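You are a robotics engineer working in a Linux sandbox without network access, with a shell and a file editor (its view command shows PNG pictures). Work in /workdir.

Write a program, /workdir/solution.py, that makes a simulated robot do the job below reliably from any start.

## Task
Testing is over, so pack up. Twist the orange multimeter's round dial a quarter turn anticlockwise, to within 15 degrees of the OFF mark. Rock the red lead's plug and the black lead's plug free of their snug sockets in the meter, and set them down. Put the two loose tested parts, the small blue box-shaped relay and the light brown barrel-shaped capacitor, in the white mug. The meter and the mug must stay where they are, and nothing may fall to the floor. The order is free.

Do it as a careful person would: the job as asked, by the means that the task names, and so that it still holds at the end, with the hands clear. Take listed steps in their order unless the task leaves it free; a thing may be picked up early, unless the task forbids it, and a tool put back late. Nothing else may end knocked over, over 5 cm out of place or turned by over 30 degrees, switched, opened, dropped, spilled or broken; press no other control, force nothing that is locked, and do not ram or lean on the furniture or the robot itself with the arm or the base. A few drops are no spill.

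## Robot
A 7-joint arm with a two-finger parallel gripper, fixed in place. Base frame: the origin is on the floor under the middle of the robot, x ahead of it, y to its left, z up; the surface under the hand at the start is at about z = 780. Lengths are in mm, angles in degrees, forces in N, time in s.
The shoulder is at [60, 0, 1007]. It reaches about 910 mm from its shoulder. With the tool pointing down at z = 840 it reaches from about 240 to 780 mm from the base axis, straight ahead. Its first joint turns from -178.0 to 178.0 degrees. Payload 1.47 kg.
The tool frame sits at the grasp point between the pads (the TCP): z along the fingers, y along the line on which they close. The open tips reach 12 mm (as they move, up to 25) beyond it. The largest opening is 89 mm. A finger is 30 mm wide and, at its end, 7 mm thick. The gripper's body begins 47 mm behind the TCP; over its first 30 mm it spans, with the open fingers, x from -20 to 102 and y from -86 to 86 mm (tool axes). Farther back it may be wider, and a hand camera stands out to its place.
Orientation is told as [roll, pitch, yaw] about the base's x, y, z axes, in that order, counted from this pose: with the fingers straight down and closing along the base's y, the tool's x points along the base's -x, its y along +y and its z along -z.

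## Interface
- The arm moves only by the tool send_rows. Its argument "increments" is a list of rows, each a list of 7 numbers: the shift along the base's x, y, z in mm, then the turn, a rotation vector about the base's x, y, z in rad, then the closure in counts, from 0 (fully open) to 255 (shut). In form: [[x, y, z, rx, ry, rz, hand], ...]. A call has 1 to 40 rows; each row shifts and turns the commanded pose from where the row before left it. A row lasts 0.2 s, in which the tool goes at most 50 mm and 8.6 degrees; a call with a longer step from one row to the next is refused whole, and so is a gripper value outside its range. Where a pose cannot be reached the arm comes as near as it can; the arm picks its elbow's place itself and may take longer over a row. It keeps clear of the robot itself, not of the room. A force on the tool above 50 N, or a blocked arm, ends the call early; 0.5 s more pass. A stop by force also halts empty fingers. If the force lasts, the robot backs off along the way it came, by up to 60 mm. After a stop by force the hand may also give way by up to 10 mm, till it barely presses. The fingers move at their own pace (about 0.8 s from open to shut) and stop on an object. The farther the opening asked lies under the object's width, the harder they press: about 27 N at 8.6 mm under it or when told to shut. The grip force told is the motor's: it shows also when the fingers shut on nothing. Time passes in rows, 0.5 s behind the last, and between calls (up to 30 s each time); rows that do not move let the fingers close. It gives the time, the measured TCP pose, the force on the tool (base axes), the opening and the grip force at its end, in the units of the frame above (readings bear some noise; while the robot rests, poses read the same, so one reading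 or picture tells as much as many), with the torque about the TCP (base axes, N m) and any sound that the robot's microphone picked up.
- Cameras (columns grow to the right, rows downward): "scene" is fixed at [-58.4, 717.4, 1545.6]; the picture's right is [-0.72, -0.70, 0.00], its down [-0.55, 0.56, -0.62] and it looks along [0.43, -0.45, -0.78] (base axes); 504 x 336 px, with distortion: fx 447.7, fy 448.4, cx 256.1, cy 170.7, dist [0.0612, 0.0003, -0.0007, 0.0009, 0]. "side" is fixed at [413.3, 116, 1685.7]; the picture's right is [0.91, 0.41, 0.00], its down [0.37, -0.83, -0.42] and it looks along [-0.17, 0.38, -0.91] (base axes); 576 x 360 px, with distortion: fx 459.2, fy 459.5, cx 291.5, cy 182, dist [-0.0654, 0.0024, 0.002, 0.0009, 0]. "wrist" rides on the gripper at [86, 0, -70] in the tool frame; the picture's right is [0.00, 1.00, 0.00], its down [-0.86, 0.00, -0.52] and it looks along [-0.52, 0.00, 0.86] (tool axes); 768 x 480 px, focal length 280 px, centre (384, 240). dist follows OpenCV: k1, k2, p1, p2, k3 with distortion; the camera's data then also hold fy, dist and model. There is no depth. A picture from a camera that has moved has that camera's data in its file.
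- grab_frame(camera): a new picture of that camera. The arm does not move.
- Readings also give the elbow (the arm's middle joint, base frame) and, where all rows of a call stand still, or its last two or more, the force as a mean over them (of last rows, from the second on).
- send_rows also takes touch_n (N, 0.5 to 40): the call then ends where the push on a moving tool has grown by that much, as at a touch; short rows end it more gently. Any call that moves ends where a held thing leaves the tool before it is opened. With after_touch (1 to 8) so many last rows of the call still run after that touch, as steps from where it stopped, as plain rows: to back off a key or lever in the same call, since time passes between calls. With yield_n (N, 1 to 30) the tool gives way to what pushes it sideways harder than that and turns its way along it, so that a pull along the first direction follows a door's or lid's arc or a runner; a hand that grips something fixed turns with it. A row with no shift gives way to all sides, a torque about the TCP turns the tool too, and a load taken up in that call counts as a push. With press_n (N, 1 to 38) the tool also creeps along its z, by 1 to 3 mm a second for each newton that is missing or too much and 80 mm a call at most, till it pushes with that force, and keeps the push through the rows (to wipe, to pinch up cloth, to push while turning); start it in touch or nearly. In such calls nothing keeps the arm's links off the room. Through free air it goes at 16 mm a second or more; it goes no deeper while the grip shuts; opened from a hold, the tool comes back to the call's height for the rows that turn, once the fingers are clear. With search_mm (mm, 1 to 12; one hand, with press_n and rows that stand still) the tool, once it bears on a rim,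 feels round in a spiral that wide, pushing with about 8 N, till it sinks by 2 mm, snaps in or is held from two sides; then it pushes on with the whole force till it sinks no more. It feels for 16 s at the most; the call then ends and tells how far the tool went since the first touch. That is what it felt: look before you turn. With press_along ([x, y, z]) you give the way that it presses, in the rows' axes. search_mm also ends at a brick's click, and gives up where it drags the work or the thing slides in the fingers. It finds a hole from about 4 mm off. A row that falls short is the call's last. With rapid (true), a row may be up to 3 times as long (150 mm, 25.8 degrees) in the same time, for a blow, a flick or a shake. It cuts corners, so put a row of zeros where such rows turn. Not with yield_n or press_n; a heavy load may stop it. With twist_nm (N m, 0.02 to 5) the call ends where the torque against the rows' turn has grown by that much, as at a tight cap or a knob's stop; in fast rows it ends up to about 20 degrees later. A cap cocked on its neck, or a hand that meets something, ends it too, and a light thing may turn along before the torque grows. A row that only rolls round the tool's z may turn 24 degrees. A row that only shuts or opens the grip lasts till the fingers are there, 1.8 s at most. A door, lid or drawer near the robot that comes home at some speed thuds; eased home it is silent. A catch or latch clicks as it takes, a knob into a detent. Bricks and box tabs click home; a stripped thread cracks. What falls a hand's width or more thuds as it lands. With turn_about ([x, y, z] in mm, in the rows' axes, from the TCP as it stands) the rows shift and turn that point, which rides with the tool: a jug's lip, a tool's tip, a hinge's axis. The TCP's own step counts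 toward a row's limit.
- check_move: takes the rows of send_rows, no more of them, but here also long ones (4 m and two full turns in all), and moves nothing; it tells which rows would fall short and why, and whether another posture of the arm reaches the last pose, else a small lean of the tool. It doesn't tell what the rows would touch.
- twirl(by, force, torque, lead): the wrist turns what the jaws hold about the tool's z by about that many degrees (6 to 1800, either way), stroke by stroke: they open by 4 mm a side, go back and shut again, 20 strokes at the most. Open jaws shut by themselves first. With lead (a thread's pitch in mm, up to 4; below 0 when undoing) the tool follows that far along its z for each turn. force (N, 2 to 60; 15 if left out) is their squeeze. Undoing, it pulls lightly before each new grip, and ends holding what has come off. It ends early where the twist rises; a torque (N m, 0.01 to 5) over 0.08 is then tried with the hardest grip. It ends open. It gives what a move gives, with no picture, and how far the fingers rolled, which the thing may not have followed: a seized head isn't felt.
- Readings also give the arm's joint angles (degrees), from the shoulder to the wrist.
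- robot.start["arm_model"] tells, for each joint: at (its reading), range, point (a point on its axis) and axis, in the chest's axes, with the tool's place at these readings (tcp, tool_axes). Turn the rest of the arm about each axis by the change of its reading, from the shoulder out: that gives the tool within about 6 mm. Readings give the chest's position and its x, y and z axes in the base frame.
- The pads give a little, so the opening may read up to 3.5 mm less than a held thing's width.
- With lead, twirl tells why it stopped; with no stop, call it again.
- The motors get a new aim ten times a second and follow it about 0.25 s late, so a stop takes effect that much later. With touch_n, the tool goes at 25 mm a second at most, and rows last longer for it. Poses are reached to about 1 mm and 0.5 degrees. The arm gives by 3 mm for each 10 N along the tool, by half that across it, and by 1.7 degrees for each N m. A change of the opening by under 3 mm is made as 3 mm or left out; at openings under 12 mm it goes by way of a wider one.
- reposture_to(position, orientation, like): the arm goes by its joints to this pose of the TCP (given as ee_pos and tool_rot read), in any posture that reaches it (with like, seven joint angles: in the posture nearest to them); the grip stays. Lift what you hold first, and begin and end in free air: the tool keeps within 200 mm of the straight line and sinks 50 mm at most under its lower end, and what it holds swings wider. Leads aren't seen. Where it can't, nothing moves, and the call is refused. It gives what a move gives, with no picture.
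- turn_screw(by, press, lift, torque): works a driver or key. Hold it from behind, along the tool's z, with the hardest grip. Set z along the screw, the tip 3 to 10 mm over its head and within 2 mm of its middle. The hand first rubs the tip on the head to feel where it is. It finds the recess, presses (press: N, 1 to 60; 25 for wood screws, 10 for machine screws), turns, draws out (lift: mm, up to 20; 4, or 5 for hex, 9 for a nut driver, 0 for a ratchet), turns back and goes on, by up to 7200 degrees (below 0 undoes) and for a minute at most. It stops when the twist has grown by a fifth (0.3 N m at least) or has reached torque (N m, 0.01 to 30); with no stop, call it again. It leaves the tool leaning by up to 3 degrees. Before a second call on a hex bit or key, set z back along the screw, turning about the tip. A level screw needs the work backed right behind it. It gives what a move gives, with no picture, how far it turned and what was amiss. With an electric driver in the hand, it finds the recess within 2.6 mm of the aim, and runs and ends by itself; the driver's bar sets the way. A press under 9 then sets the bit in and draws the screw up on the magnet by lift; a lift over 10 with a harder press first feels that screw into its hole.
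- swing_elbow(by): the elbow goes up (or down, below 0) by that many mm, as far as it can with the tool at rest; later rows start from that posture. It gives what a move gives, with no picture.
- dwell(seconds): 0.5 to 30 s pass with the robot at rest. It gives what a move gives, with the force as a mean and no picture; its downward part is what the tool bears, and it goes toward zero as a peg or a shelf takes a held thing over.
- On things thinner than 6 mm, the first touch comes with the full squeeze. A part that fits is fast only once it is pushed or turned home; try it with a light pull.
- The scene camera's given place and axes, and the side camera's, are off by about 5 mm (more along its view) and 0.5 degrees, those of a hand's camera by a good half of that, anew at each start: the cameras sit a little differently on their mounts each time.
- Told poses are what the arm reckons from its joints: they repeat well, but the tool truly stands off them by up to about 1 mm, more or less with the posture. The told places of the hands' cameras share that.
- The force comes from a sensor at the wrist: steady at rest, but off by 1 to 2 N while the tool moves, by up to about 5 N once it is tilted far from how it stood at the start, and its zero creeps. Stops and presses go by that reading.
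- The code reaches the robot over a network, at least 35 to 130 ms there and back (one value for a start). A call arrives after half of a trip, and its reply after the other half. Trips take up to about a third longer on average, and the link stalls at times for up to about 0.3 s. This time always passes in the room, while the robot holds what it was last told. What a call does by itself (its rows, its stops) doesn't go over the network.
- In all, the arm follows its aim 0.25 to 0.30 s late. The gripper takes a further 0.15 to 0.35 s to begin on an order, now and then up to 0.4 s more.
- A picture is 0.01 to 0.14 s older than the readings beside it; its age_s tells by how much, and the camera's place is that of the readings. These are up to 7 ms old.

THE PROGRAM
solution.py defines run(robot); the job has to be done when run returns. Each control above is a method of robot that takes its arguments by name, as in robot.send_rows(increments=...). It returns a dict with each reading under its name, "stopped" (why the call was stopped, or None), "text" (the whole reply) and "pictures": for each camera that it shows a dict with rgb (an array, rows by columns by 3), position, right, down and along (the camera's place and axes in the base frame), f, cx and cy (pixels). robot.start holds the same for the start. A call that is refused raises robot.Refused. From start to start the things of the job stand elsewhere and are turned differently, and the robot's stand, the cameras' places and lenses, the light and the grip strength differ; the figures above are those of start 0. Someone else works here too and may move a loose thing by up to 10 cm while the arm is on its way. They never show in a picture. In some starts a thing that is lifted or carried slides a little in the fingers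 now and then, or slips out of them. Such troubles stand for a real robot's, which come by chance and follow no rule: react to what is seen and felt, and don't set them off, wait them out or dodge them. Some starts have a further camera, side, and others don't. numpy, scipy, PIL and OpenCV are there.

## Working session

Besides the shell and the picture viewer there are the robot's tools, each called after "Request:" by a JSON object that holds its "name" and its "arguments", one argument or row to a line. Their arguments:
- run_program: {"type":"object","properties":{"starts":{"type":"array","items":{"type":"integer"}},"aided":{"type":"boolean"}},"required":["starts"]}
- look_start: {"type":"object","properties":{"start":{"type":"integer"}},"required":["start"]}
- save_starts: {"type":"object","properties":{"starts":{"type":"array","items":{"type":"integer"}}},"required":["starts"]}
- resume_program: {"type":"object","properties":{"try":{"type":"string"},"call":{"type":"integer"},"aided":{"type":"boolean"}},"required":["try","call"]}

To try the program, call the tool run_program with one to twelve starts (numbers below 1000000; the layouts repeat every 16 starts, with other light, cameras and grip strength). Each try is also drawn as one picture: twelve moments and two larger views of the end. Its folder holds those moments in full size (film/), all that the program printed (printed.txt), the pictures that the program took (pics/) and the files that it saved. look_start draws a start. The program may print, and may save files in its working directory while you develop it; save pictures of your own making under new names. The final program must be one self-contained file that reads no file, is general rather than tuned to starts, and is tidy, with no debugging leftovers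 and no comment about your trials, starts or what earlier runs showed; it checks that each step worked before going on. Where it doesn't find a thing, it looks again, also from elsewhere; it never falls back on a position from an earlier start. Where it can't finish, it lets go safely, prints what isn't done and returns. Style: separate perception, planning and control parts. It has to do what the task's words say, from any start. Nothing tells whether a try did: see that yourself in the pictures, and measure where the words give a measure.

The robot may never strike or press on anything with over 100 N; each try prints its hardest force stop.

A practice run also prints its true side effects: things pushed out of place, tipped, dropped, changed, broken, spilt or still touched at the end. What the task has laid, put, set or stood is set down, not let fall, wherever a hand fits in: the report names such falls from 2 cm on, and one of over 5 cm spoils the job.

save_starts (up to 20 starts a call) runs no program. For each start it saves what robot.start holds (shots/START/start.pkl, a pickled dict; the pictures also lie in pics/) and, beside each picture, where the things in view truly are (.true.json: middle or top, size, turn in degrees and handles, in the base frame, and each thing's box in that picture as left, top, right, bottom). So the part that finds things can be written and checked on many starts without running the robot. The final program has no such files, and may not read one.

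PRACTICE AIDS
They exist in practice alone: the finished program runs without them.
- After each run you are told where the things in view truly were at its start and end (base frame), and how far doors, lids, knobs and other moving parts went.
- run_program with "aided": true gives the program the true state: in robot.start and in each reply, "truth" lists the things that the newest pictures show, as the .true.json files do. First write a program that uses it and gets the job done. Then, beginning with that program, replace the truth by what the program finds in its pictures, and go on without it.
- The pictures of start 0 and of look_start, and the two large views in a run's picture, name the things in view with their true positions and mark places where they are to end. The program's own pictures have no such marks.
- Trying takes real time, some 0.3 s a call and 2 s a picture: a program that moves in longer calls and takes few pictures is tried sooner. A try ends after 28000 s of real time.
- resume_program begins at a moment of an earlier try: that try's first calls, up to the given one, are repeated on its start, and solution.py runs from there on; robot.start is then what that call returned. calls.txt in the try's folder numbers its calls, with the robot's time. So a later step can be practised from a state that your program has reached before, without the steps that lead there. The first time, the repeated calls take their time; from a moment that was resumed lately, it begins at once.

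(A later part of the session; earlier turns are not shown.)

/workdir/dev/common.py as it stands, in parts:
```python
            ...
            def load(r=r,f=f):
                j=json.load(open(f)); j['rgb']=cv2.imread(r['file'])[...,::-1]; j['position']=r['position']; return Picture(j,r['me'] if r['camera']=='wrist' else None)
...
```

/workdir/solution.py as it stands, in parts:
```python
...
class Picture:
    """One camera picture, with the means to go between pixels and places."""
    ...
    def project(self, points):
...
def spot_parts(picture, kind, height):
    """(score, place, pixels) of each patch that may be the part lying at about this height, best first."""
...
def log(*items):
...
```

```bash
cd /workdir; cat src/d_control.py src/e_job.py dev/hook.py
```

```text
# ======================================================================================
# Control
# ======================================================================================

class Arm:
    """Moves the tool between absolute poses, and keeps track of the commanded pose."""

    def __init__(self, robot):
        self.robot = robot
        self.reading = robot.start
        self.pos, self.rot = self.measured_pose()
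        self.closure = self._closure(self.opening)
        self.base = np.array(robot.start["arm_model"]["point"][0]) + robot.start["chest position"]
        self.mount_error = np.zeros(6)

    @property
    def pose(self):
        return self.pos, self.rot

    @property
    def opening(self):
        return float(self.reading["opening"])

    def holds(self, width):
        return self.closure == 255 and min(0.6 * width, 11) < self.opening < width + 9

    def measured_pose(self):
        turned = Rotation.from_euler("xyz", self.reading["tool_rot"], degrees=True).as_matrix()
        return np.array(self.reading["ee_pos"], float), turned @ FINGERS_DOWN

    def look(self, camera="wrist"):
        """A new picture; the hand camera's is placed by the tool, so that both agree."""
        data = dict(self.robot.grab_frame(camera=camera)["pictures"][camera])
        if camera != "wrist":
            return Picture(data)
        pos, rot = self.measured_pose()
        data["position"] = pos + rot @ CAMERA_PLACE
        return Picture(data, self.mount_error)

    @staticmethod
    def _closure(opening):
        return int(round(np.clip(255 * (1 - opening / FULL_OPENING), 0, 255)))

    def _rows(self, poses):
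        rows, pos, rot = [], self.pos, self.rot
        for next_pos, next_rot in poses:
            step = np.r_[next_pos - pos, to_rotvec(next_rot @ rot.T)]
            rows.append([float(value) for value in step] + [self.closure])
            pos, rot = next_pos, next_rot
        return rows

    def follow(self, poses, **guards):
        """Runs through the poses; True if the last one was reached without a stop."""
        for first in range(0, len(poses), 40):
            part = poses[first:first + 40]
            self.reading = self.robot.send_rows(increments=self._rows(part), **guards)
            if self.reading["stopped"] or "out of reach" in self.reading["text"]:
                self.pos, self.rot = self.measured_pose()
                return False
            self.pos, self.rot = part[-1]
        return True

    def move(self, pos, rot=None, step=45.0, **guards):
        end = pos, self.rot if rot is None else rot
        return self.follow(straight_path(self.pose, end, self.base, step, self.reading["joint angles"][6]), **guards)

    def feel_to(self, pos, force=4.0, step=4.0):
        """A slow move that ends at a touch; returns how far short of the place the tool is."""
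        self.move(pos, step=step, touch_n=force)
        return float(np.linalg.norm(self.measured_pose()[0] - pos))

    def travel(self, pos, rot=None, opening=None):
        """A move through free air that ends with the elbow up."""
        if opening is not None:
            self.closure = self._closure(opening)
        for _ in range(3):
            self.pos, self.rot = self.measured_pose()
            arrived = self.move(pos, rot)
            if self.reading["stopped"]:
                raise StepFailed(f"the arm was stopped on its way ({self.reading['stopped']})")
            self._raise_elbow()
            if arrived and np.linalg.norm(self.measured_pose()[0] - pos) < 1.5:
                return
        if not arrived:
            raise StepFailed("a place is out of the arm's reach")

    def _raise_elbow(self):
        sideways = level(heading(self.pos - WRIST_LENGTH * self.rot[:, 2] - self.base) + 90)
        if abs((self.reading["elbow"] - self.base) @ sideways) > 70:
            self.reading = self.robot.swing_elbow(by=250)

    def back_off(self, distance):
        """Draws the fingers straight back, slowly at first."""
        start, back = self.pos, -self.rot[:, 2]
        self.follow([(start + back * gone, self.rot) for gone in (2, 6, 12, *np.linspace(22, distance, 4))])

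    def grip(self, opening):
        """Opens or shuts the fingers in place."""
        self.closure = self._closure(opening)
        self.follow([(self.pos, self.rot)])


# ======================================================================================
# The job
# ======================================================================================

class Job:
    """The steps of packing up. Each one looks, acts, checks the result, and tries again if need be."""

    def __init__(self, robot):
        self.arm = Arm(robot)
        self.site = Site(self.arm.base)
        self.fixed_cameras = [name for name in robot.start["pictures"] if name != "wrist"]
        self.overview = None        # the hand camera's wide picture of the meter and what is round it
        self.put_back = None        # while something is held: the pose at which to let it go

    def go(self, pos, rot):
        """Travels round what is known to be in the way; an empty hand is opened, to give a free view."""
        opening = None if self.put_back else FULL_OPENING
        for pose in travel_route(self.site, self.arm.pose, (pos, rot), opening or self.arm.opening):
            self.arm.travel(*pose, opening)

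    def view(self, pos, rot):
        self.go(pos, rot)
        return self.arm.look()

    def rise(self, height):
        """Goes straight up to this height over the bench, if the tool is below it."""
        if self.arm.pos[2] < self.site.bench_z + height - 5:
            self.arm.travel(self.site.at_height(self.arm.pos, height))

    def wide_pictures(self):
        """Pictures to search in: from where the cameras are, then from a sweep of the hand."""
        yield [self.arm.look(camera) for camera in (*self.fixed_cameras, "wrist")]
        self.rise(330)
        for pose in sweep_views(self.site, heading(self.arm.pos - self.site.base)):
            if self.site.allows(*pose):
                yield [self.view(*pose), *map(self.arm.look, self.fixed_cameras)]

    # ------------------------------------------------------------------------ the meter

    def find_meter(self):
        self.site.meter = None
        for pictures in self.wide_pictures():
            rough, _ = max((spot_meter(picture, NOMINAL_BENCH_Z) for picture in pictures), key=lambda hit: hit[1])
            if rough is None:
                continue
            self.rise(280)
            self.overview = self.view(*meter_overview(rough))
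            rough, _ = spot_meter(self.overview, NOMINAL_BENCH_Z)
            if rough is not None and self.measure_meter(rough):
                return
        raise StepFailed("the meter was not found")

    def measure_meter(self, meter):
        """Fits the meter's pose and the hand camera's mount to several close views."""
        pictures, sightings = [self.overview], []
        for index in range(4):
            pictures.append(self.view(*meter_close_views(meter)[index]))
            outline = FingerOutline(pictures)
            pictures[-1].correct(outline.rough_error)
            found, seen = locate_meter(pictures[-1], meter, outline.rough_error)
            meter, sightings = found or meter, sightings + seen
        if len(sightings) < 10:
            return False
        meter, mount_error, agreeing = fit_meter(sightings, meter, outline.rough_error, outline)
        if agreeing < 10:
            return False
        self.site.meter, self.arm.mount_error = meter, mount_error
        self.overview.correct(mount_error)
        return True

    def check_meter(self):
        """A close picture of the meter, and its pose as it stands now."""
        for _ in range(2):
            if self.site.meter is not None:
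                picture = self.view(*meter_check_view(self.site.meter))
                meter, _ = locate_meter(picture, self.site.meter, self.arm.mount_error, trust=(0.3, 0.002))
                if meter is not None:
                    self.site.meter = meter
                    return picture, meter
            self.find_meter()
        raise StepFailed("the meter can't be seen clearly")

    def switch_off(self):
        for tries_left in (3, 2, 1, 0):
            picture, meter = self.check_meter()
            angle = read_dial(picture, meter)
            if angle is None:
                angle = read_dial(self.view(*meter_close_views(meter)[0]), meter)
            if angle is None:
                raise StepFailed("the dial can't be read")
            log("dial", angle, meter.origin, self.arm.mount_error)
            if abs(wrap(angle - OFF_ANGLE)) < 8:
                return
            if tries_left:
                self.twist_dial(meter, angle)
        raise StepFailed("the dial doesn't stay at OFF")

    def twist_dial(self, meter, angle):
        (pos, rot), *twist = dial_twist(meter, angle)
        self.arm.travel(pos + 50 * meter.n, rot, opening=24)
        self.arm.travel(pos + 16 * meter.n)
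        if self.arm.feel_to(pos) < 3:
            self.arm.grip(0)
            log("dial grip", self.arm.reading)
            if self.arm.holds(BAR_WIDTH):
                self.arm.follow(twist, twist_nm=0.3)
                log("dial turned", self.arm.reading)
            self.arm.grip(20)
        self.arm.back_off(50)

    def unplug(self, colour):
        for tries_left in (3, 2, 1, 0):
            picture, meter = self.check_meter()
            log("plug", colour, meter.origin)
            if not plug_is_seated(picture, meter, PLUGS_U[colour]):
                return
            if tries_left and self.rock_plug_free(meter, PLUGS_U[colour]):
                self.set_plug_down(meter, colour)
        raise StepFailed("the plug is still in its socket")

    def rock_plug_free(self, meter, socket_u):
        """True if the plug is out and in the hand."""
        (above, beside, grip), rot = plug_approach(meter, socket_u)
        self.arm.travel(above, rot, opening=24)
        self.arm.travel(beside + 20 * meter.n)
        if self.arm.feel_to(beside) < 3 and self.arm.feel_to(grip) < 3:
            self.arm.grip(0)
            log("plug grip", self.arm.reading)
            if self.arm.holds(PLUG_WIDTH) and self.arm.follow(plug_rocking(meter, socket_u, self.arm.pos, self.arm.rot)):
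                log("plug rocked", self.arm.reading)
                self.arm.feel_to(grip + 26 * meter.n, force=8)
                log("plug out", self.arm.reading)
                if self.arm.holds(PLUG_WIDTH) and not self.arm.reading["stopped"]:
                    return True
        log("plug failed", self.arm.reading)
        self.arm.grip(24)
        self.arm.back_off(60)
        return False

    def set_plug_down(self, meter, colour):
        pos, rot = plug_set_down(meter, plug_rest(meter, colour, self.overview))
        self.put_back = pos, rot
        if self.arm.move(flat(pos) + self.arm.pos[2] * UP, step=15) and self.arm.move(pos + 14 * UP, rot, step=15):
            self.arm.feel_to(pos - 6 * UP, force=2.5, step=2)
        log("plug down", pos, self.arm.reading)
        self.arm.grip(20)
        self.put_back = None
        self.arm.back_off(110)

    # ------------------------------------------------------------------------ the mug

    def find_mug(self):
        self.site.mug = None
        near = self.site.at_height(self.site.meter.origin if self.site.meter else self.arm.pos, 0)
        for pictures in self.mug_pictures():
            (foot, score), picture = max(((spot_mug(p, near, 450), p) for p in pictures), key=lambda hit: hit[0][1])
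            if score < 0.62:
                continue
            wall_score, side, point = max((find_wall(p, foot) for p in pictures), key=lambda wall: wall[0])
            if wall_score < 0.5:
                side, point = unit(flat(foot - self.site.base)), None
            self.site.wall_side, self.site.wall_point = side, point
            self.rise(SAFE_HEIGHT)
            picture = self.view(*mug_view(self.site, foot))
            self.site.mug = locate_mug(picture, foot)
            log("mug", foot, score, wall_score, side, point, self.site.mug)
            if self.site.mug is not None:
                return picture
        raise StepFailed("the mug was not found")

    def mug_pictures(self):
        if self.site.meter:
            self.rise(SAFE_HEIGHT)
            yield [self.view(*meter_overview(self.site.meter))]
        yield from self.wide_pictures()

    def look_into_mug(self):
        """What the mug's floor looks like now."""
        if self.site.mug is not None:
            picture = self.view(*mug_view(self.site, self.site.mug))
            self.site.mug = locate_mug(picture, self.site.mug)
        if self.site.mug is None:
            picture = self.find_mug()
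        return mug_floor(picture, self.site.mug)

    # ------------------------------------------------------------------------ the parts

    def stow(self, kind):
        before = self.look_into_mug()
        for _ in range(4):
            grasp = self.pick_up(kind)
            if grasp:
                self.carry_to_mug(grasp.width)
                change = changed_area(before, self.look_into_mug())
                log("in mug", change)
                if change > 200:
                    return
        raise StepFailed("it isn't in the mug")

    def find_part(self, kind):
        """Searches the bench from above, and measures the likely places from close by."""
        near = self.site.middle + 220 * unit(flat(self.site.base - self.site.middle))
        pictures = []
        for views in survey_views(self.site, near):
            self.rise(SAFE_HEIGHT)
            pictures = pictures[-2:] + [self.view(*pose) for pose in views]
            places = cross_sightings(pictures, kind, self.site.bench_z)
            log("places", kind.name, places)
            for place in [place for place in places if self.site.clearance(place[None]) > 5][:3]:
                part = self.measure_part(kind, place)
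                if part:
                    return part
        raise StepFailed("it was not found")

    def measure_part(self, kind, place):
        """Looks at the place from two sides; follows the part if it lies somewhat elsewhere."""
        for _ in range(3):
            poses = part_views(self.site, place, self.arm.rot)
            if not poses:
                return None
            self.go(flat(poses[0][0]) + max(self.arm.pos[2], poses[0][0][2]) * UP, poses[0][1])
            pictures = [self.view(*pose) for pose in poses]
            patches = [patch_near(picture, kind, place, 130) for picture in pictures]
            if not any(patches):
                return None
            seen = [patch[0] for patch in patches if patch][-1]
            if all(patches) and np.linalg.norm(seen - place) < 25:
                views = [(picture, pixels) for picture, (_, pixels) in zip(pictures, patches)]
                part = fit_part(kind, views, seen, self.site.bench_z)
                if part:
                    return part
            place = seen
        return None

    def check_part(self, part):
        """The part, measured better with a view from here; None if it no longer lies there."""
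        picture = self.arm.look()
        patch = patch_near(picture, part.kind, part.middle, 12)
        return patch and fit_part(part.kind, [*part.views, (picture, patch[1])], part.middle, self.site.bench_z)

    def pick_up(self, kind):
        """The grasp with which the part is in the hand; None if it isn't."""
        part = self.find_part(kind)
        grasps = part_grasps(self.site, part, things_round(part))
        if not grasps:
            raise StepFailed("there is no room for the hand round it")
        for _ in range(3):
            grasp = grasps[0]
            self.go(grasp.pos + 50 * UP, grasp.rot)
            checked = self.check_part(part)
            if not checked:
                break
            pos = grasp.pos + checked.middle - part.middle
            self.arm.travel(pos + 30 * UP, opening=grasp.opening)
            short = self.arm.feel_to(pos, force=3)
            log("grasp", pos, heading(grasp.rot[:, 0]), grasp.rot[:, 2], grasp.opening, short, self.arm.reading)
            if short < 4:
                self.arm.grip(0)
                log("gripped", self.arm.reading)
                if self.arm.holds(grasp.width):
                    self.put_back = pos, grasp.rot
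                    return grasp
                self.arm.grip(grasp.opening)
            self.arm.move(pos + 50 * UP, step=12)
            grasps = [other for other in grasps if abs(other.rot[:, 1] @ grasp.rot[:, 1]) < 0.98] or grasps
        self.rise(SAFE_HEIGHT)
        return None

    def carry_to_mug(self, width):
        for pos, rot in carry_route(self.site, *self.arm.pose, width):
            arrived = self.arm.move(pos, rot, step=25)
            if not self.arm.holds(width):
                log("lost", self.arm.reading)
                self.put_back = None
                self.rise(SAFE_HEIGHT)
                return
            if not arrived:
                raise StepFailed("the way to the mug is blocked or out of reach")
        foot, score = spot_mug(self.arm.look(), self.site.mug, 130)
        log("hover", foot - self.site.mug, score)
        if score < 0.5 or np.linalg.norm(foot - self.site.mug) > 9:
            self.find_mug()
            release, rot = mug_release(self.site)
            self.arm.travel(release + 110 * UP - 110 * self.site.wall_side, rot)
        release, _ = mug_release(self.site)
        self.arm.travel(release + 60 * UP)
        short = self.arm.feel_to(release, force=3, step=5)
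        log("release", release, short, self.arm.reading)
        if short > 25:
            raise StepFailed("the fingers don't go into the mug")
        if self.arm.reading["stopped"]:
            self.arm.move(self.arm.pos + 4 * UP)
        self.arm.grip(self.arm.opening + 6)
        log("released", self.arm.reading)
        self.put_back = None
        self.arm.back_off(75)
        self.arm.travel(self.arm.pos - 110 * self.site.wall_side + 40 * UP)

    # ------------------------------------------------------------------------ ending

    def let_go(self):
        """Sets down whatever is held, and draws the hand up clear of everything."""
        if self.put_back:
            (pos, rot), self.put_back = self.put_back, None
            self.arm.back_off(70)
            self.arm.move(flat(pos) + self.arm.pos[2] * UP, rot, step=25)
            self.arm.feel_to(pos, force=3)
        if self.arm.closure == 255:
            self.arm.grip(self.arm.opening + 10)
        if self.arm.pos[2] < self.site.bench_z + 150:
            self.arm.back_off(110)


def run(robot):
    job = Job(robot)
    steps = {
        "turn the dial to OFF": job.switch_off,
        "unplug the black lead": partial(job.unplug, "black"),
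        "unplug the red lead": partial(job.unplug, "red"),
        "put the relay in the mug": partial(job.stow, RELAY),
        "put the capacitor in the mug": partial(job.stow, CAPACITOR),
    }
    troubles = {}
    for name in 2 * list(steps):    # what fails is taken up once more after the rest
        if name not in steps:
            continue
        try:
            steps[name]()
        except (StepFailed, robot.Refused, ValueError) as reason:
            troubles[name] = reason
            job.let_go()
        else:
            del steps[name]
            print(f"Done: {name}.")
    for name in steps:
        print(f"NOT done: {name}: {troubles[name]}.")


import pickle as _pickle
_REC = []
_look = Arm.look
def _rec_look(self, camera="wrist"):
    p = _look(self, camera)
    import inspect
    _REC.append(dict(camera=camera, position=p.told_position, me=self.mount_error.copy(), pose=self.measured_pose(),
                     by=[f.function for f in inspect.stack(0)[1:6]], meter=_JOB[0].site.meter and (_JOB[0].site.meter.origin, _JOB[0].site.meter.axes), mug=_JOB[0].site.mug))
    _pickle.dump(_REC, open("rec.pkl", "wb"))
    return p
Arm.look = _rec_look
_JOB = []
_init = Job.__init__
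def _rec_init(self, robot):
    _JOB[:] = [self]; _REC.clear(); _init(self, robot)
Job.__init__ = _rec_init


def log(*items):
    def short(item):
        if isinstance(item, dict):
            return " ".join(f"{k}={item[k]}" for k in ("t", "ee_pos", "force", "wrist_torque", "opening", "stopped"))
        if isinstance(item, (list, np.ndarray, float, np.floating)):
            return np.round(item, 2).tolist()
        return item
    print(*map(short, items), file=open('log.txt', 'a'))
```

Request:
{"name": "run_program", "arguments": {
  "starts": [19,29,22,30],
  "aided": true
}}

```text
start 19: the program ran to its end; ended at 296 s after 200 calls; force stops 0; side effects: none; picture: runs/018_start19/film.png
truly, at the start (base frame, mm): multimeter dial middle [638.0, 250.0, 857.0], turned to 90.0 degrees (shut 0.0, open 135.0); red lead plug middle [597.0, 221.0, 843.0], turned -88.0 degrees; black lead plug middle [596.0, 239.0, 843.0], turned -88.0 degrees; blue relay middle [218.0, 290.0, 787.0], turned -119.0 degrees; mug middle [593.0, 13.0, 827.0], turned 45.0 degrees; bulged brown capacitor middle [365.0, 251.0, 805.0], turned -45.0 degrees
truly, at the end (base frame, mm): multimeter dial middle [638.0, 249.0, 857.0], turned to 0.0 degrees (shut 0.0, open 135.0); red lead plug middle [527.0, 197.0, 789.0], turned -103.0 degrees; black lead plug middle [538.0, 243.0, 790.0], turned -100.0 degrees; blue relay middle [594.0, -11.0, 794.0], turned -34.0 degrees; mug middle [593.0, 13.0, 827.0], turned 45.0 degrees; bulged brown capacitor middle [562.0, -8.0, 796.0], turned -60.0 degrees; red test probe middle [609.0, 112.0, 786.0], turned 140.0 degrees; red test lead middle [548.0, 7.0, 719.0]; black test probe middle [475.0, 191.0,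 786.0], turned 67.0 degrees; grey spare lead middle [707.0, 151.0, 782.0]; multimeter light key middle [687.0, 228.0, 881.0], slid to -0.0 (shut 0.0, open 2.0); multimeter max key middle [685.0, 252.0, 881.0], slid to -0.0 (shut 0.0, open 2.0); multimeter middle [686.0, 251.0, 853.0], turned -87.0 degrees; black test lead middle [454.0, 82.0, 680.0]; black power adapter middle [780.0, 145.0, 794.0], turned -39.0 degrees; multimeter hold key middle [684.0, 275.0, 881.0], slid to -0.0 (shut 0.0, open 2.0)
truly, parts that move: multimeter dial turns from 0 (shut) to 135 (open) degrees: 90 at the start, 0 to 90.3 on the way, 0 at the end; multimeter max key slides from 0 (shut) to 2 (open) mm: -0 at the start, -0 to -0 on the way, -0 at the end; multimeter light key slides from 0 (shut) to 2 (open) mm: -0 at the start, -0 to -0 on the way, -0 at the end; multimeter hold key slides from 0 (shut) to 2 (open) mm: -0 at the start, -0 to -0 on the way, -0 at the end; multimeter tilt stand turns from 0 (shut) to 45 (open) degrees: -0 at the start, -0 to -0 on the way, -0 at the end
Done: turn the dial to OFF.
Done: unplug the black lead.
Done: unplug the red lead.
Done: put the relay in the mug.
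Done: put the capacitor in the mug.

start 29: the program ran to its end; ended at 287 s after 195 calls; force stops 0; side effects: none; picture: runs/018_start29/film.png
truly, at the start (base frame, mm): multimeter dial middle [375.0, 728.0, 857.0], turned to 90.0 degrees (shut 0.0, open 135.0); red lead plug middle [366.0, 678.0, 843.0], turned -43.0 degrees; black lead plug middle [353.0, 691.0, 843.0], turned -43.0 degrees; blue relay middle [235.0, 457.0, 787.0], turned 89.0 degrees; mug middle [510.0, 528.0, 827.0], turned 90.0 degrees; bulged brown capacitor middle [181.0, 535.0, 805.0], turned 0.0 degrees; black test probe middle [302.0, 572.0, 786.0], turned 111.0 degrees; multimeter light key middle [425.0, 746.0, 881.0], slid to -0.0 (shut 0.0, open 2.0); multimeter max key middle [407.0, 762.0, 881.0], slid to -0.0 (shut 0.0, open 2.0); red test probe middle [451.0, 609.0, 786.0], turned -175.0 degrees; multimeter hold key middle [390.0, 779.0, 881.0], slid to -0.0 (shut 0.0, open 2.0); multimeter middle [407.0, 762.0, 853.0], turned -43.0 degrees
truly, at the end (base frame, mm): multimeter dial middle [374.0, 725.0, 856.0], turned to 0.0 degrees (shut 0.0, open 135.0); red lead plug middle [334.0, 610.0, 789.0], turned -57.0 degrees; black lead plug middle [311.0, 651.0, 790.0], turned -55.0 degrees; blue relay middle [494.0, 501.0, 796.0], turned -72.0 degrees; mug middle [510.0, 528.0, 827.0], turned 90.0 degrees; bulged brown capacitor middle [520.0, 515.0, 804.0], turned -113.0 degrees; red test probe middle [451.0, 609.0, 786.0], turned -175.0 degrees; red test lead middle [482.0, 493.0, 720.0]; black test probe middle [302.0, 572.0, 786.0], turned 111.0 degrees; grey spare lead middle [493.0, 707.0, 782.0]; multimeter light key middle [424.0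, 745.0, 880.0], slid to -0.0 (shut 0.0, open 2.0); multimeter max key middle [406.0, 761.0, 880.0], slid to -0.0 (shut 0.0, open 2.0); multimeter middle [406.0, 761.0, 853.0], turned -42.0 degrees; black test lead middle [364.0, 479.0, 680.0]; black power adapter middle [549.0, 754.0, 794.0], turned 6.0 degrees; multimeter hold key middle [388.0, 777.0, 880.0], slid to -0.0 (shut 0.0, open 2.0)
truly, parts that move: multimeter dial turns from 0 (shut) to 135 (open) degrees: 90 at the start, 0 to 90 on the way, 0 at the end; multimeter light key slides from 0 (shut) to 2 (open) mm: -0 at the start, -0 to -0 on the way, -0 at the end; multimeter max key slides from 0 (shut) to 2 (open) mm: -0 at the start, -0 to -0 on the way, -0 at the end; multimeter hold key slides from 0 (shut) to 2 (open) mm: -0 at the start, -0 to -0 on the way, -0 at the end; multimeter tilt stand turns from 0 (shut) to 45 (open) degrees: -0 at the start, -0 to -0 on the way, -0 at the end
Done: turn the dial to OFF.
Done: unplug the black lead.
Done: unplug the red lead.
Done: put the relay in the mug.
Done: put the capacitor in the mug.

start 22: the program ran to its end; ended at 349 s after 227 calls; force stops 0; side effects: none; picture: runs/018_start22/film.png
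truly, at the start (base frame, mm): multimeter dial middle [325.0, 728.0, 857.0], turned to 90.0 degrees (shut 0.0, open 135.0); red lead plug middle [316.0, 678.0, 843.0], turned -43.0 degrees; black lead plug middle [303.0, 691.0, 843.0], turned -43.0 degrees; blue relay middle [211.0, 459.0, 787.0], turned -14.0 degrees; mug middle [460.0, 528.0, 827.0], turned 90.0 degrees; bulged brown capacitor middle [131.0, 535.0, 805.0], turned 0.0 degrees; red test lead middle [435.0, 503.0, 728.0]
truly, at the end (base frame, mm): multimeter dial middle [324.0, 726.0, 857.0], turned to 0.0 degrees (shut 0.0, open 135.0); red lead plug middle [282.0, 613.0, 789.0], turned -52.0 degrees; black lead plug middle [260.0, 652.0, 790.0], turned -54.0 degrees; blue relay middle [467.0, 506.0, 794.0], turned -3.0 degrees; mug middle [460.0, 528.0, 827.0], turned 90.0 degrees; bulged brown capacitor middle [438.0, 517.0, 804.0], turned 173.0 degrees; red test probe middle [401.0, 609.0, 786.0], turned -175.0 degrees; red test lead middle [432.0, 493.0, 720.0]; black test probe middle [251.0, 571.0, 786.0], turned 112.0 degrees; grey spare lead middle [443.0, 707.0, 782.0]; multimeter light key middle [374.0, 745.0, 880.0], slid to -0.0 (shut 0.0, open 2.0); multimeter max key middle [356.0, 761.0, 880.0], slid to -0.0 (shut 0.0, open 2.0); multimeter middle [356.0, 761.0, 853.0], turned -42.0 degrees; black test lead middle [314.0, 479.0, 680.0]; black power adapter middle [499.0, 754.0, 794.0], turned 6.0 degrees; multimeter hold key middle [338.0, 777.0, 880.0], slid to -0.0 (shut 0.0, open 2.0)
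truly, parts that move: multimeter dial turns from 0 (shut) to 135 (open) degrees: 90 at the start, 0 to 90.6 on the way, 0 at the end; multimeter max key slides from 0 (shut) to 2 (open) mm: -0 at the start, -0 to -0 on the way, -0 at the end; multimeter light key slides from 0 (shut) to 2 (open) mm: -0 at the start, -0 to -0 on the way, -0 at the end; multimeter hold key slides from 0 (shut) to 2 (open) mm: -0 at the start, -0 to -0 on the way, -0 at the end; multimeter tilt stand turns from 0 (shut) to 45 (open) degrees: -0 at the start, -0 to -0 on the way, -0 at the end
Done: turn the dial to OFF.
Done: unplug the black lead.
Done: unplug the red lead.
Done: put the relay in the mug.
Done: put the capacitor in the mug.

start 30: the program ran to its end; ended at 409 s after 311 calls; force stops 0; side effects: none; picture: runs/018_start30/film.png
truly, at the start (base frame, mm): multimeter dial middle [325.0, 628.0, 857.0], turned to 90.0 degrees (shut 0.0, open 135.0); red lead plug middle [316.0, 578.0, 843.0], turned -43.0 degrees; black lead plug middle [303.0, 591.0, 843.0], turned -43.0 degrees; blue relay middle [228.0, 359.0, 787.0], turned 178.0 degrees; mug middle [460.0, 428.0, 827.0], turned 90.0 degrees; bulged brown capacitor middle [131.0, 435.0, 805.0], turned 0.0 degrees
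truly, at the end (base frame, mm): multimeter dial middle [326.0, 628.0, 857.0], turned to 0.0 degrees (shut 0.0, open 135.0); red lead plug middle [287.0, 512.0, 789.0], turned -61.0 degrees; black lead plug middle [259.0, 550.0, 789.0], turned -58.0 degrees; blue relay middle [451.0, 403.0, 796.0], turned -36.0 degrees; mug middle [460.0, 428.0, 827.0], turned 90.0 degrees; bulged brown capacitor middle [104.0, 515.0, 811.0], turned 33.0 degrees; black test probe middle [252.0, 472.0, 786.0], turned 111.0 degrees; power board mains plug middle [-166.0, 534.0, 824.0], turned 0.0 degrees; backlight strip middle [68.0, 695.0, 804.0], turned 0.0 degrees; backlight strip middle [100.0, 695.0, 804.0], turned 0.0 degrees; backlight strip middle [36.0, 695.0, 804.0], turned 0.0 degrees; backlight strip middle [132.0, 695.0, 804.0], turned 0.0 degrees; backlight strip middle [4.0, 695.0, 804.0], turned 0.0 degrees; backlight strip middle [164.0, 695.0, 804.0], turned 0.0 degrees; backlight strip middle [-28.0, 695.0, 804.0], turned 0.0 degrees; multimeter hold key middle [340.0, 679.0, 881.0], slid to -0.0 (shut 0.0, open 2.0)
truly, parts that move: multimeter dial turns from 0 (shut) to 135 (open) degrees: 90 at the start, -0 to 90 on the way, 0 at the end; multimeter max key slides from 0 (shut) to 2 (open) mm: -0 at the start, -0 to -0 on the way, -0 at the end; multimeter light key slides from 0 (shut) to 2 (open) mm: -0 at the start, -0 to -0 on the way, -0 at the end; multimeter hold key slides from 0 (shut) to 2 (open) mm: -0 at the start, -0 to -0 on the way, -0 at the end; multimeter tilt stand turns from 0 (shut) to 45 (open) degrees: -0 at the start, -0 to -0 on the way, -0 at the end
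Done: turn the dial to OFF.
Done: unplug the black lead.
Done: unplug the red lead.
Done: put the relay in the mug.
NOT done: put the capacitor in the mug: it was not found.
```

```bash
cd /workdir; cat runs/018_start30/log.txt | cut -c1-220 | tail -60; ls runs/018_start30/pics | tail -70 | tr '\n' ' '; cat mont.py
```

```text
dial 44.84 [326.23, 629.46, 853.28] [0.08, 0.62, -2.17, -0.0, -0.0, -0.01]
dial grip t=29.0 ee_pos=[315.7, 617.3, 881.5] force=[-0.1, 0.3, 0.4] wrist_torque=[0.04, -0.01, 0.01] opening=8.8 stopped=None
dial turned t=34.3 ee_pos=[315.5, 617.6, 881.5] force=[-1.4, -0.6, 0.3] wrist_torque=[0.07, 0.01, 0.06] opening=8.8 stopped=None
dial 133.91 [325.98, 629.1, 853.18] [0.08, 0.62, -2.17, -0.0, -0.0, -0.01]
plug black [326.62, 628.98, 853.13]
plug grip t=52.1 ee_pos=[292.5, 587.6, 859.5] force=[-0.6, -0.9, 0.0] wrist_torque=[-0.11, 0.01, -0.01] opening=8.8 stopped=None
plug rocked t=59.2 ee_pos=[290.8, 585.8, 866.2] force=[0.4, -0.1, 0.1] wrist_torque=[0.0, 0.03, 0.02] opening=8.8 stopped=None
plug out t=60.9 ee_pos=[283.8, 578.3, 882.6] force=[0.0, 0.0, 0.4] wrist_torque=[-0.03, 0.01, -0.01] opening=8.8 stopped=None
plug down [252.81, 557.46, 810.16] t=66.5 ee_pos=[252.6, 557.8, 810.1] force=[0.0, 0.1, 0.3] wrist_torque=[-0.02, -0.01, 0.0] opening=8.8 stopped=stopped in row 10: the force on the tool changed by as much as was asked; 
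plug black [327.06, 629.22, 853.11]
plug red [326.6, 629.17, 853.08]
plug grip t=83.8 ee_pos=[305.6, 575.6, 859.5] force=[-0.2, -0.3, 0.3] wrist_torque=[-0.05, 0.02, -0.01] opening=8.8 stopped=None
plug rocked t=90.9 ee_pos=[304.1, 573.2, 865.9] force=[0.3, -0.1, 0.1] wrist_torque=[-0.02, 0.03, 0.01] opening=8.8 stopped=None
plug out t=92.6 ee_pos=[297.7, 566.4, 881.7] force=[-0.2, 0.1, 0.2] wrist_torque=[-0.03, -0.02, -0.02] opening=8.8 stopped=None
plug down [295.81, 518.33, 810.11] t=98.4 ee_pos=[296.0, 518.3, 810.0] force=[-0.2, -0.2, 0.7] wrist_torque=[-0.01, -0.02, -0.01] opening=8.8 stopped=stopped in row 10: the force on the tool changed by as much as was ask
plug red [327.08, 629.21, 853.09]
mug [465.69, 410.25, 779.49] 0.81 0.65 [0.99, -0.1, 0.0] [525.36, 403.97, 779.49] [459.69, 410.5, 779.49]
places relay [[231.06, 359.08, 792.58]]
part [229.26, 359.5, 786.51] 87.43 0 0.43 2
part [229.48, 359.94, 787.5] 87.23 0 0.52 3
grasp [233.48, 359.76, 809.3] 177.43 [0.0, -0.0, -1.0] 29.5 1.3 t=134.1 ee_pos=[234.0, 359.3, 808.2] force=[0.2, 0.1, 0.3] wrist_torque=[-0.04, 0.03, -0.01] opening=29.6 stopped=None
gripped t=135.3 ee_pos=[234.0, 359.3, 808.3] force=[0.2, 0.0, 0.4] wrist_torque=[-0.02, 0.02, -0.01] opening=19.2 stopped=None
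DROP relay t=143.8 ee_pos=[408.5, 416.3, 905.6] force=[-0.1, 0.1, 0.2] wrist_torque=[-0.03, 0.0, -0.01] opening=19.2 stopped=None
in mug 16
places relay [[405.28, 415.94, 786.58]]
part [404.11, 416.35, 788.26] -68.34 0 0.54 2
part [404.1, 416.35, 788.06] -67.42 0 0.61 3
grasp [384.05, 408.39, 811.68] -158.34 [0.39, 0.16, -0.91] 29.5 0.42 t=182.9 ee_pos=[383.9, 408.3, 811.3] force=[0.1, 0.3, 0.3] wrist_torque=[-0.06, 0.02, -0.01] opening=29.2 stopped=None
gripped t=184.4 ee_pos=[384.0, 408.1, 811.4] force=[0.0, 0.1, 0.4] wrist_torque=[-0.05, 0.0, -0.01] opening=19.2 stopped=None
hover [4.32, -0.0, 0.0] 0.71
release [459.69, 410.75, 853.49] 0.85 t=196.6 ee_pos=[459.9, 410.9, 854.3] force=[-0.1, 0.3, 0.1] wrist_torque=[-0.06, 0.0, 0.0] opening=19.2 stopped=None
released t=198.0 ee_pos=[459.8, 410.8, 854.0] force=[-0.1, 0.2, 0.4] wrist_torque=[-0.05, -0.02, 0.0] opening=24.8 stopped=None
in mug 596
places capacitor [[131.06, 434.85, 812.54]]
part [129.56, 435.62, 803.37] -0.32 0 0.62 2
part [129.85, 435.54, 804.03] 0.37 0 0.86 3
grasp [129.85, 435.54, 825.83] 179.68 [0.0, -0.0, -1.0] 28.5 0.47 t=232.3 ee_pos=[129.4, 435.4, 825.8] force=[0.2, 0.2, 0.1] wrist_torque=[-0.04, 0.04, -0.01] opening=28.7 stopped=None
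gripped t=233.8 ee_pos=[129.3, 435.5, 825.7] force=[0.1, 0.2, 0.2] wrist_torque=[-0.04, 0.02, -0.01] opening=18.0 stopped=None
DROP capacitor t=239.3 ee_pos=[102.7, 514.3, 831.3] force=[0.4, -0.2, 0.9] wrist_torque=[-0.03, 0.06, 0.0] opening=18.0 stopped=stopped in row 11: the force on the tool changed by as much as was asked; the commanded pose
in mug 0
places capacitor [[105.32, 514.32, 808.48]]
places capacitor [[108.39, 510.92, 814.83]]
places capacitor [[105.83, 517.2, 806.06]]
places capacitor [[105.83, 517.2, 806.06]]
places capacitor [[104.79, 514.34, 809.17]]
places capacitor [[104.79, 514.34, 809.17]]
places capacitor [[106.47, 517.5, 802.8]]
places capacitor [[106.47, 517.5, 802.8]]
250_wrist.json 250_wrist.png 252_wrist.json 252_wrist.png 255_wrist.json 255_wrist.png 257_wrist.json 257_wrist.png 260_wrist.json 260_wrist.png 262_wrist.json 262_wrist.png 267_wrist.json 267_wrist.png 270_wrist.json 270_wrist.png 273_wrist.json 273_wrist.png 276_wrist.json 276_wrist.png 278_wrist.json 278_wrist.png 283_wrist.json 283_wrist.png 286_wrist.json 286_wrist.png 289_wrist.json 289_wrist.png 292_wrist.json 292_wrist.png 295_wrist.json 295_wrist.png 297_wrist.json 297_wrist.png 301_wrist.json 301_wrist.png 303_wrist.json 303_wrist.png 307_wrist.json 307_wrist.png 309_wrist.json 309_wrist.png 313_wrist.json 313_wrist.png 316_wrist.json 316_wrist.png 319_wrist.json 319_wrist.png 322_wrist.json 322_wrist.png 325_wrist.json 325_wrist.png 327_wrist.json 327_wrist.png 330_wrist.json 330_wrist.png 332_wrist.json 332_wrist.png 335_wrist.json 335_wrist.png 337_wrist.json 337_wrist.png 340_wrist.json 340_wrist.png 344_wrist.json 344_wrist.png 347_wrist.json 347_wrist.png 349_wrist.json 349_wrist.png import sys,glob,cv2,numpy as np
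# mont.py run cols crop(x0,y0,x1,y1) scale idx...
run=glob.glob(f'runs/{sys.argv[1]}*')[0]; cols=int(sys.argv[2]); x0,y0,x1,y1=map(int,sys.argv[3].split(',')); sc=float(sys.argv[4])
cam='wrist'; args=sys.argv[5:]
if args and args[0] in('scene','side'): cam=args.pop(0)
f=sorted(glob.glob(f'{run}/pics/*{cam}.png')); print(len(f))
if args: f=[f[int(i)] for i in args]
ims=[]
for x in f:
    im=cv2.resize(cv2.imread(x)[y0:y1,x0:x1],None,fx=sc,fy=sc,interpolation=cv2.INTER_CUBIC if sc>1 else cv2.INTER_AREA)
    im=(255*(im/255.)**0.75).astype(np.uint8); cv2.putText(im,x.split('/')[-1][:3],(3,14),0,0.5,(0,255,0),1); ims.append(im)
while len(ims)%cols: ims.append(ims[0]*0)
cv2.imwrite('m0.png',np.vstack([np.hstack(ims[i:i+cols]) for i in range(0,len(ims),cols)]))
```

View /workdir/runs/018_start30/film.png

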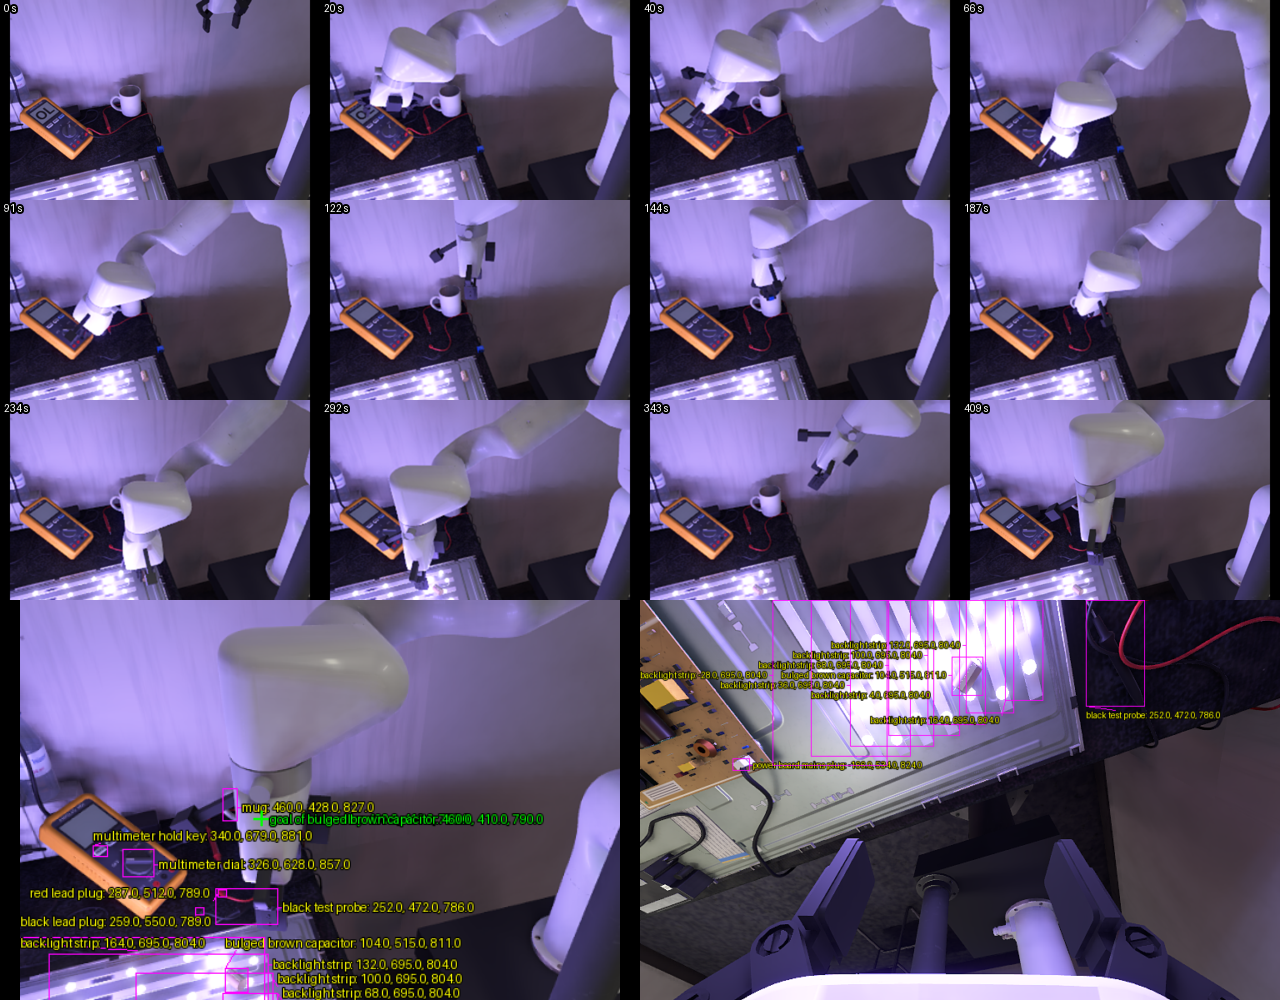

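```bash
cd /workdir; cat > dev/t_glare.py <<'E'
import sys,pickle,glob,json,numpy as np,cv2
sys.path.insert(0,'/workdir')
import importlib.util
spec=importlib.util.spec_from_file_location('S','/workdir/solution.py'); S=importlib.util.module_from_spec(spec); spec.loader.exec_module(S)
S.log=lambda *a: print(*[np.round(x,2) if not isinstance(x,str) else x for x in a])
run=glob.glob(f'runs/{sys.argv[1]}*')[0]; true=np.array(eval(sys.argv[2]),float)
rec=pickle.load(open(run+'/rec.pkl','rb'))
files=sorted(glob.glob(run+'/pics/*.png')); files=[f for f in files if not f.split('/')[-1].startswith('000')]
print(len(rec),len(files))
ims=[]
for r,f in zip(rec,files):
    if r['camera']!='wrist' or 'measure_part' not in r['by']: continue
    d=json.load(open(f[:-4]+'.json')); d['rgb']=cv2.imread(f)[...,::-1]; d['position']=r['position']
    p=S.Picture(d,r['me'])
    if np.linalg.norm(r['pose'][0][:2]-true[:2])>100 or int(f.split('/')[-1][:3])<int(sys.argv[3]): continue
    u,v=p.project(true).astype(int)
    sp=S.spot_parts(p,S.CAPACITOR,true[2])
    print(f[-13:],[(round(s,2),np.round(pl).tolist(),len(px)) for s,pl,px in sp])
    pad=lambda a:cv2.copyMakeBorder(a,70,70,70,70,0)[v:v+140,u:u+140]
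    a=pad(d['rgb'][...,::-1].copy()); b=pad(cv2.cvtColor(np.clip(p.tan*60,0,255).astype(np.uint8),8)); c=pad(cv2.cvtColor(np.clip(128+500*p.warmth,0,255).astype(np.uint8),8))
    ims.append(cv2.resize(np.vstack([a,b,c]),None,fx=1.6,fy=1.6))
cv2.imwrite('m0.png',np.hstack(ims[:6]))
E
python dev/t_glare.py 018_start30 "[104,515,811]" 200
```

```text
91 91
200_wrist.png [(np.float64(0.77), [-160.0, 528.0, 811.0], 1055), (np.float64(0.36), [63.0, 197.0, 811.0], 201)]
203_wrist.png []
205_wrist.png [(np.float64(1.0), [-161.0, 531.0, 811.0], 1327)]
216_wrist.png []
218_wrist.png [(np.float64(0.81), [-161.0, 528.0, 811.0], 1036)]
228_wrist.png [(np.float64(0.97), [99.0, 512.0, 811.0], 567)]
230_wrist.png [(np.float64(0.42), [-159.0, 527.0, 811.0], 844)]
233_wrist.png [(np.float64(0.4), [97.0, 514.0, 811.0], 482)]
235_wrist.png [(np.float64(0.36), [-157.0, 526.0, 811.0], 829)]
238_wrist.png [(np.float64(0.65), [97.0, 514.0, 811.0], 491)]
240_wrist.png [(np.float64(0.59), [-159.0, 527.0, 811.0], 994)]
250_wrist.png [(np.float64(0.76), [101.0, 514.0, 811.0], 523)]
252_wrist.png [(np.float64(0.84), [-160.0, 528.0, 811.0], 1091)]
255_wrist.png []
257_wrist.png [(np.float64(0.78), [-161.0, 528.0, 811.0], 1107)]
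260_wrist.png []
262_wrist.png [(np.float64(1.0), [-160.0, 530.0, 811.0], 1233)]
276_wrist.png []
278_wrist.png [(np.float64(1.0), [-161.0, 529.0, 811.0], 1179)]
289_wrist.png [(np.float64(0.83), [101.0, 514.0, 811.0], 523)]
292_wrist.png [(np.float64(1.0), [-161.0, 529.0, 811.0], 1193)]
295_wrist.png [(np.float64(0.57), [98.0, 514.0, 811.0], 439)]
297_wrist.png [(np.float64(1.0), [-161.0, 530.0, 811.0], 1273)]
301_wrist.png [(np.float64(0.36), [98.0, 515.0, 811.0], 473)]
303_wrist.png [(np.float64(1.0), [-161.0, 530.0, 811.0], 1351)]
313_wrist.png [(np.float64(0.36), [98.0, 515.0, 811.0], 463)]
316_wrist.png [(np.float64(0.6), [-160.0, 528.0, 811.0], 945)]
319_wrist.png [(np.float64(0.35), [98.0, 515.0, 811.0], 493)]
322_wrist.png [(np.float64(0.35), [-158.0, 526.0, 811.0], 831)]
325_wrist.png []
327_wrist.png [(np.float64(0.39), [-158.0, 527.0, 811.0], 865)]
335_wrist.png [(np.float64(0.99), [101.0, 513.0, 811.0], 552)]
337_wrist.png [(np.float64(0.36), [-160.0, 526.0, 811.0], 792)]
340_wrist.png []
344_wrist.png [(np.float64(0.38), [-159.0, 527.0, 811.0], 829)]
347_wrist.png [(np.float64(0.62), [97.0, 513.0, 811.0], 505)]
349_wrist.png [(np.float64(0.56), [-159.0, 528.0, 811.0], 978)]
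```

View /workdir/m0.png

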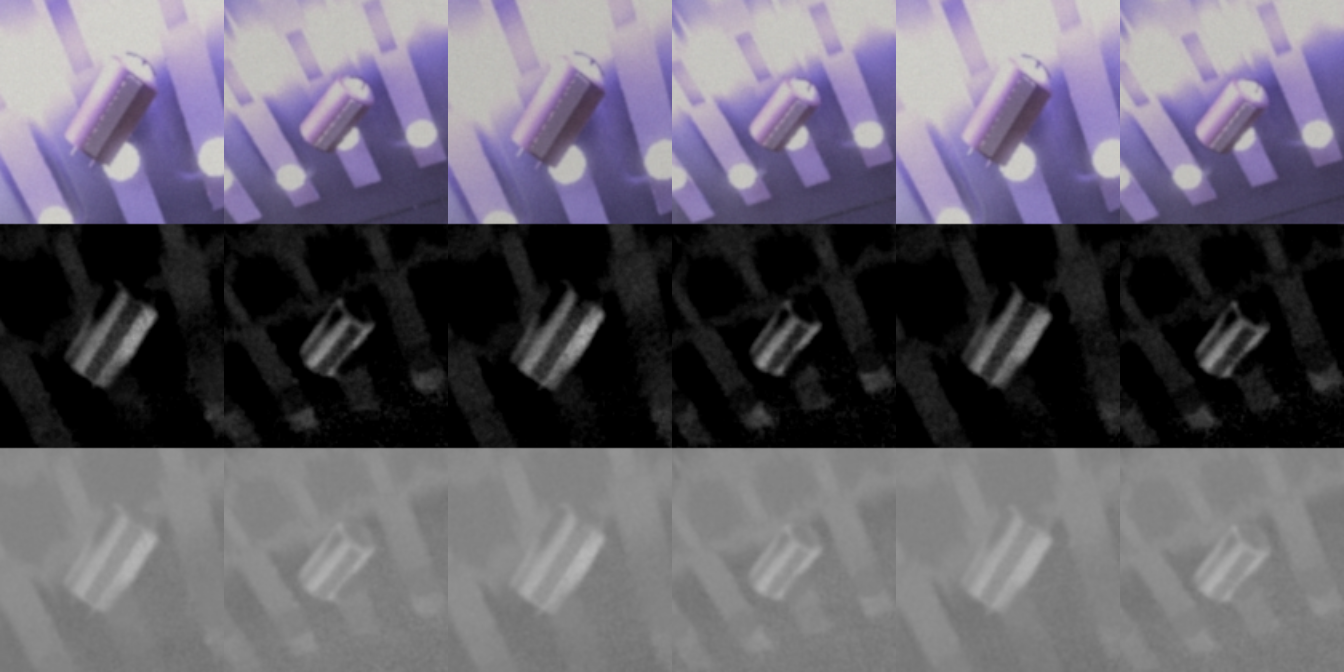

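```bash
cd /workdir; ls dev; ls runs | tr '\n' ' '; ls runs/018_start30; nproc
```

```text
ba0.py
cam.py
collect.py
common.py
e1.py
e2.py
e3.py
e4.py
e5.py
e6.py
hook.py
inject.py
inject2.py
lib0.py
me.pkl
sub.py
t_col.py
t_dial.py
t_edge.py
t_edge2.py
t_edge3.py
t_f.py
t_false.py
t_fit.py
t_fit3.py
t_gba.py
t_glare.py
t_hover.py
t_inmug.py
t_meter.py
t_meter2.py
t_moved.py
t_mug.py
t_mug2.py
t_spot.py
t_warm.py
v_cap.py
v_edge.py
v_full.py
v_mask.py
v_mug.py
v_mug2.py
v_obs.py
v_parts.py
v_spot.py
002_start0 003_start0 004_start0 005_start0 006_start0 007_start12 007_start2 007_start3 008_start19 009_start0 009_start1 009_start10 009_start15 009_start4 009_start6 009_start7 009_start9 010_start0 011_start0 012_start101 012_start102 012_start103 012_start104 013_start105 013_start106 013_start107 013_start108 013_start109 013_start110 013_start111 013_start112 013_start113 013_start114 013_start115 013_start116 014_start121 014_start132 014_start200 014_start201 014_start202 014_start203 014_start204 014_start205 015_start1 015_start12 015_start132 015_start14 015_start3 015_start7 016_start1 016_start10 016_start14 016_start3 016_start5 016_start8 017_start16 017_start19 017_start22 017_start29 017_start31 018_start19 018_start22 018_start29 018_start30 calls.txt
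film
film.png
log.txt
pics
printed.txt
rec.pkl
solution.py
2
```

```bash
cd /workdir; cat > dev/t_capset.py <<'E'
import sys,pickle,glob,json,re,os,numpy as np,cv2
import importlib.util
spec=importlib.util.spec_from_file_location('S','/workdir/solution.py'); S=importlib.util.module_from_spec(spec); spec.loader.exec_module(S)
items=[]
for run in sorted(glob.glob('runs/01[1-8]*')):
    if not os.path.exists(run+'/rec.pkl') or not os.path.exists(run+'/log.txt'): continue
    rec=pickle.load(open(run+'/rec.pkl','rb'))
    files=[f for f in sorted(glob.glob(run+'/pics/*.png')) if not f.split('/')[-1].startswith('000')]
    if len(rec)!=len(files): print('skip',run,len(rec),len(files)); continue
    L=open(run+'/log.txt').read().split('\n'); on=False; tr=[]
    for l in L:
        if l.startswith('places'): on='capacitor' in l
        if on and l.startswith('part '):
            m=re.search(r'\[[^\]]*\]',l)
            if m: tr.append(np.array(eval(m.group())))
    if '018_start30' in run: tr.append(np.array([104,515,811.]))
    if not tr: continue
    for r,f in zip(rec,files):
        if r['camera']!='wrist': continue
        by=r['by']
        typ='close' if 'measure_part' in by else 'check' if 'check_part' in by else 'survey' if 'find_part' in by else None
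        if typ: items.append(dict(f=f,pos=r['position'],me=r['me'],typ=typ,tr=tr,pose=r['pose']))
print(len(items),{t:sum(i['typ']==t for i in items) for t in('close','check','survey')})
pickle.dump(items,open('dev/capset.pkl','wb'))
E
python dev/t_capset.py
```

```text
713 {'close': 334, 'check': 15, 'survey': 364}
```

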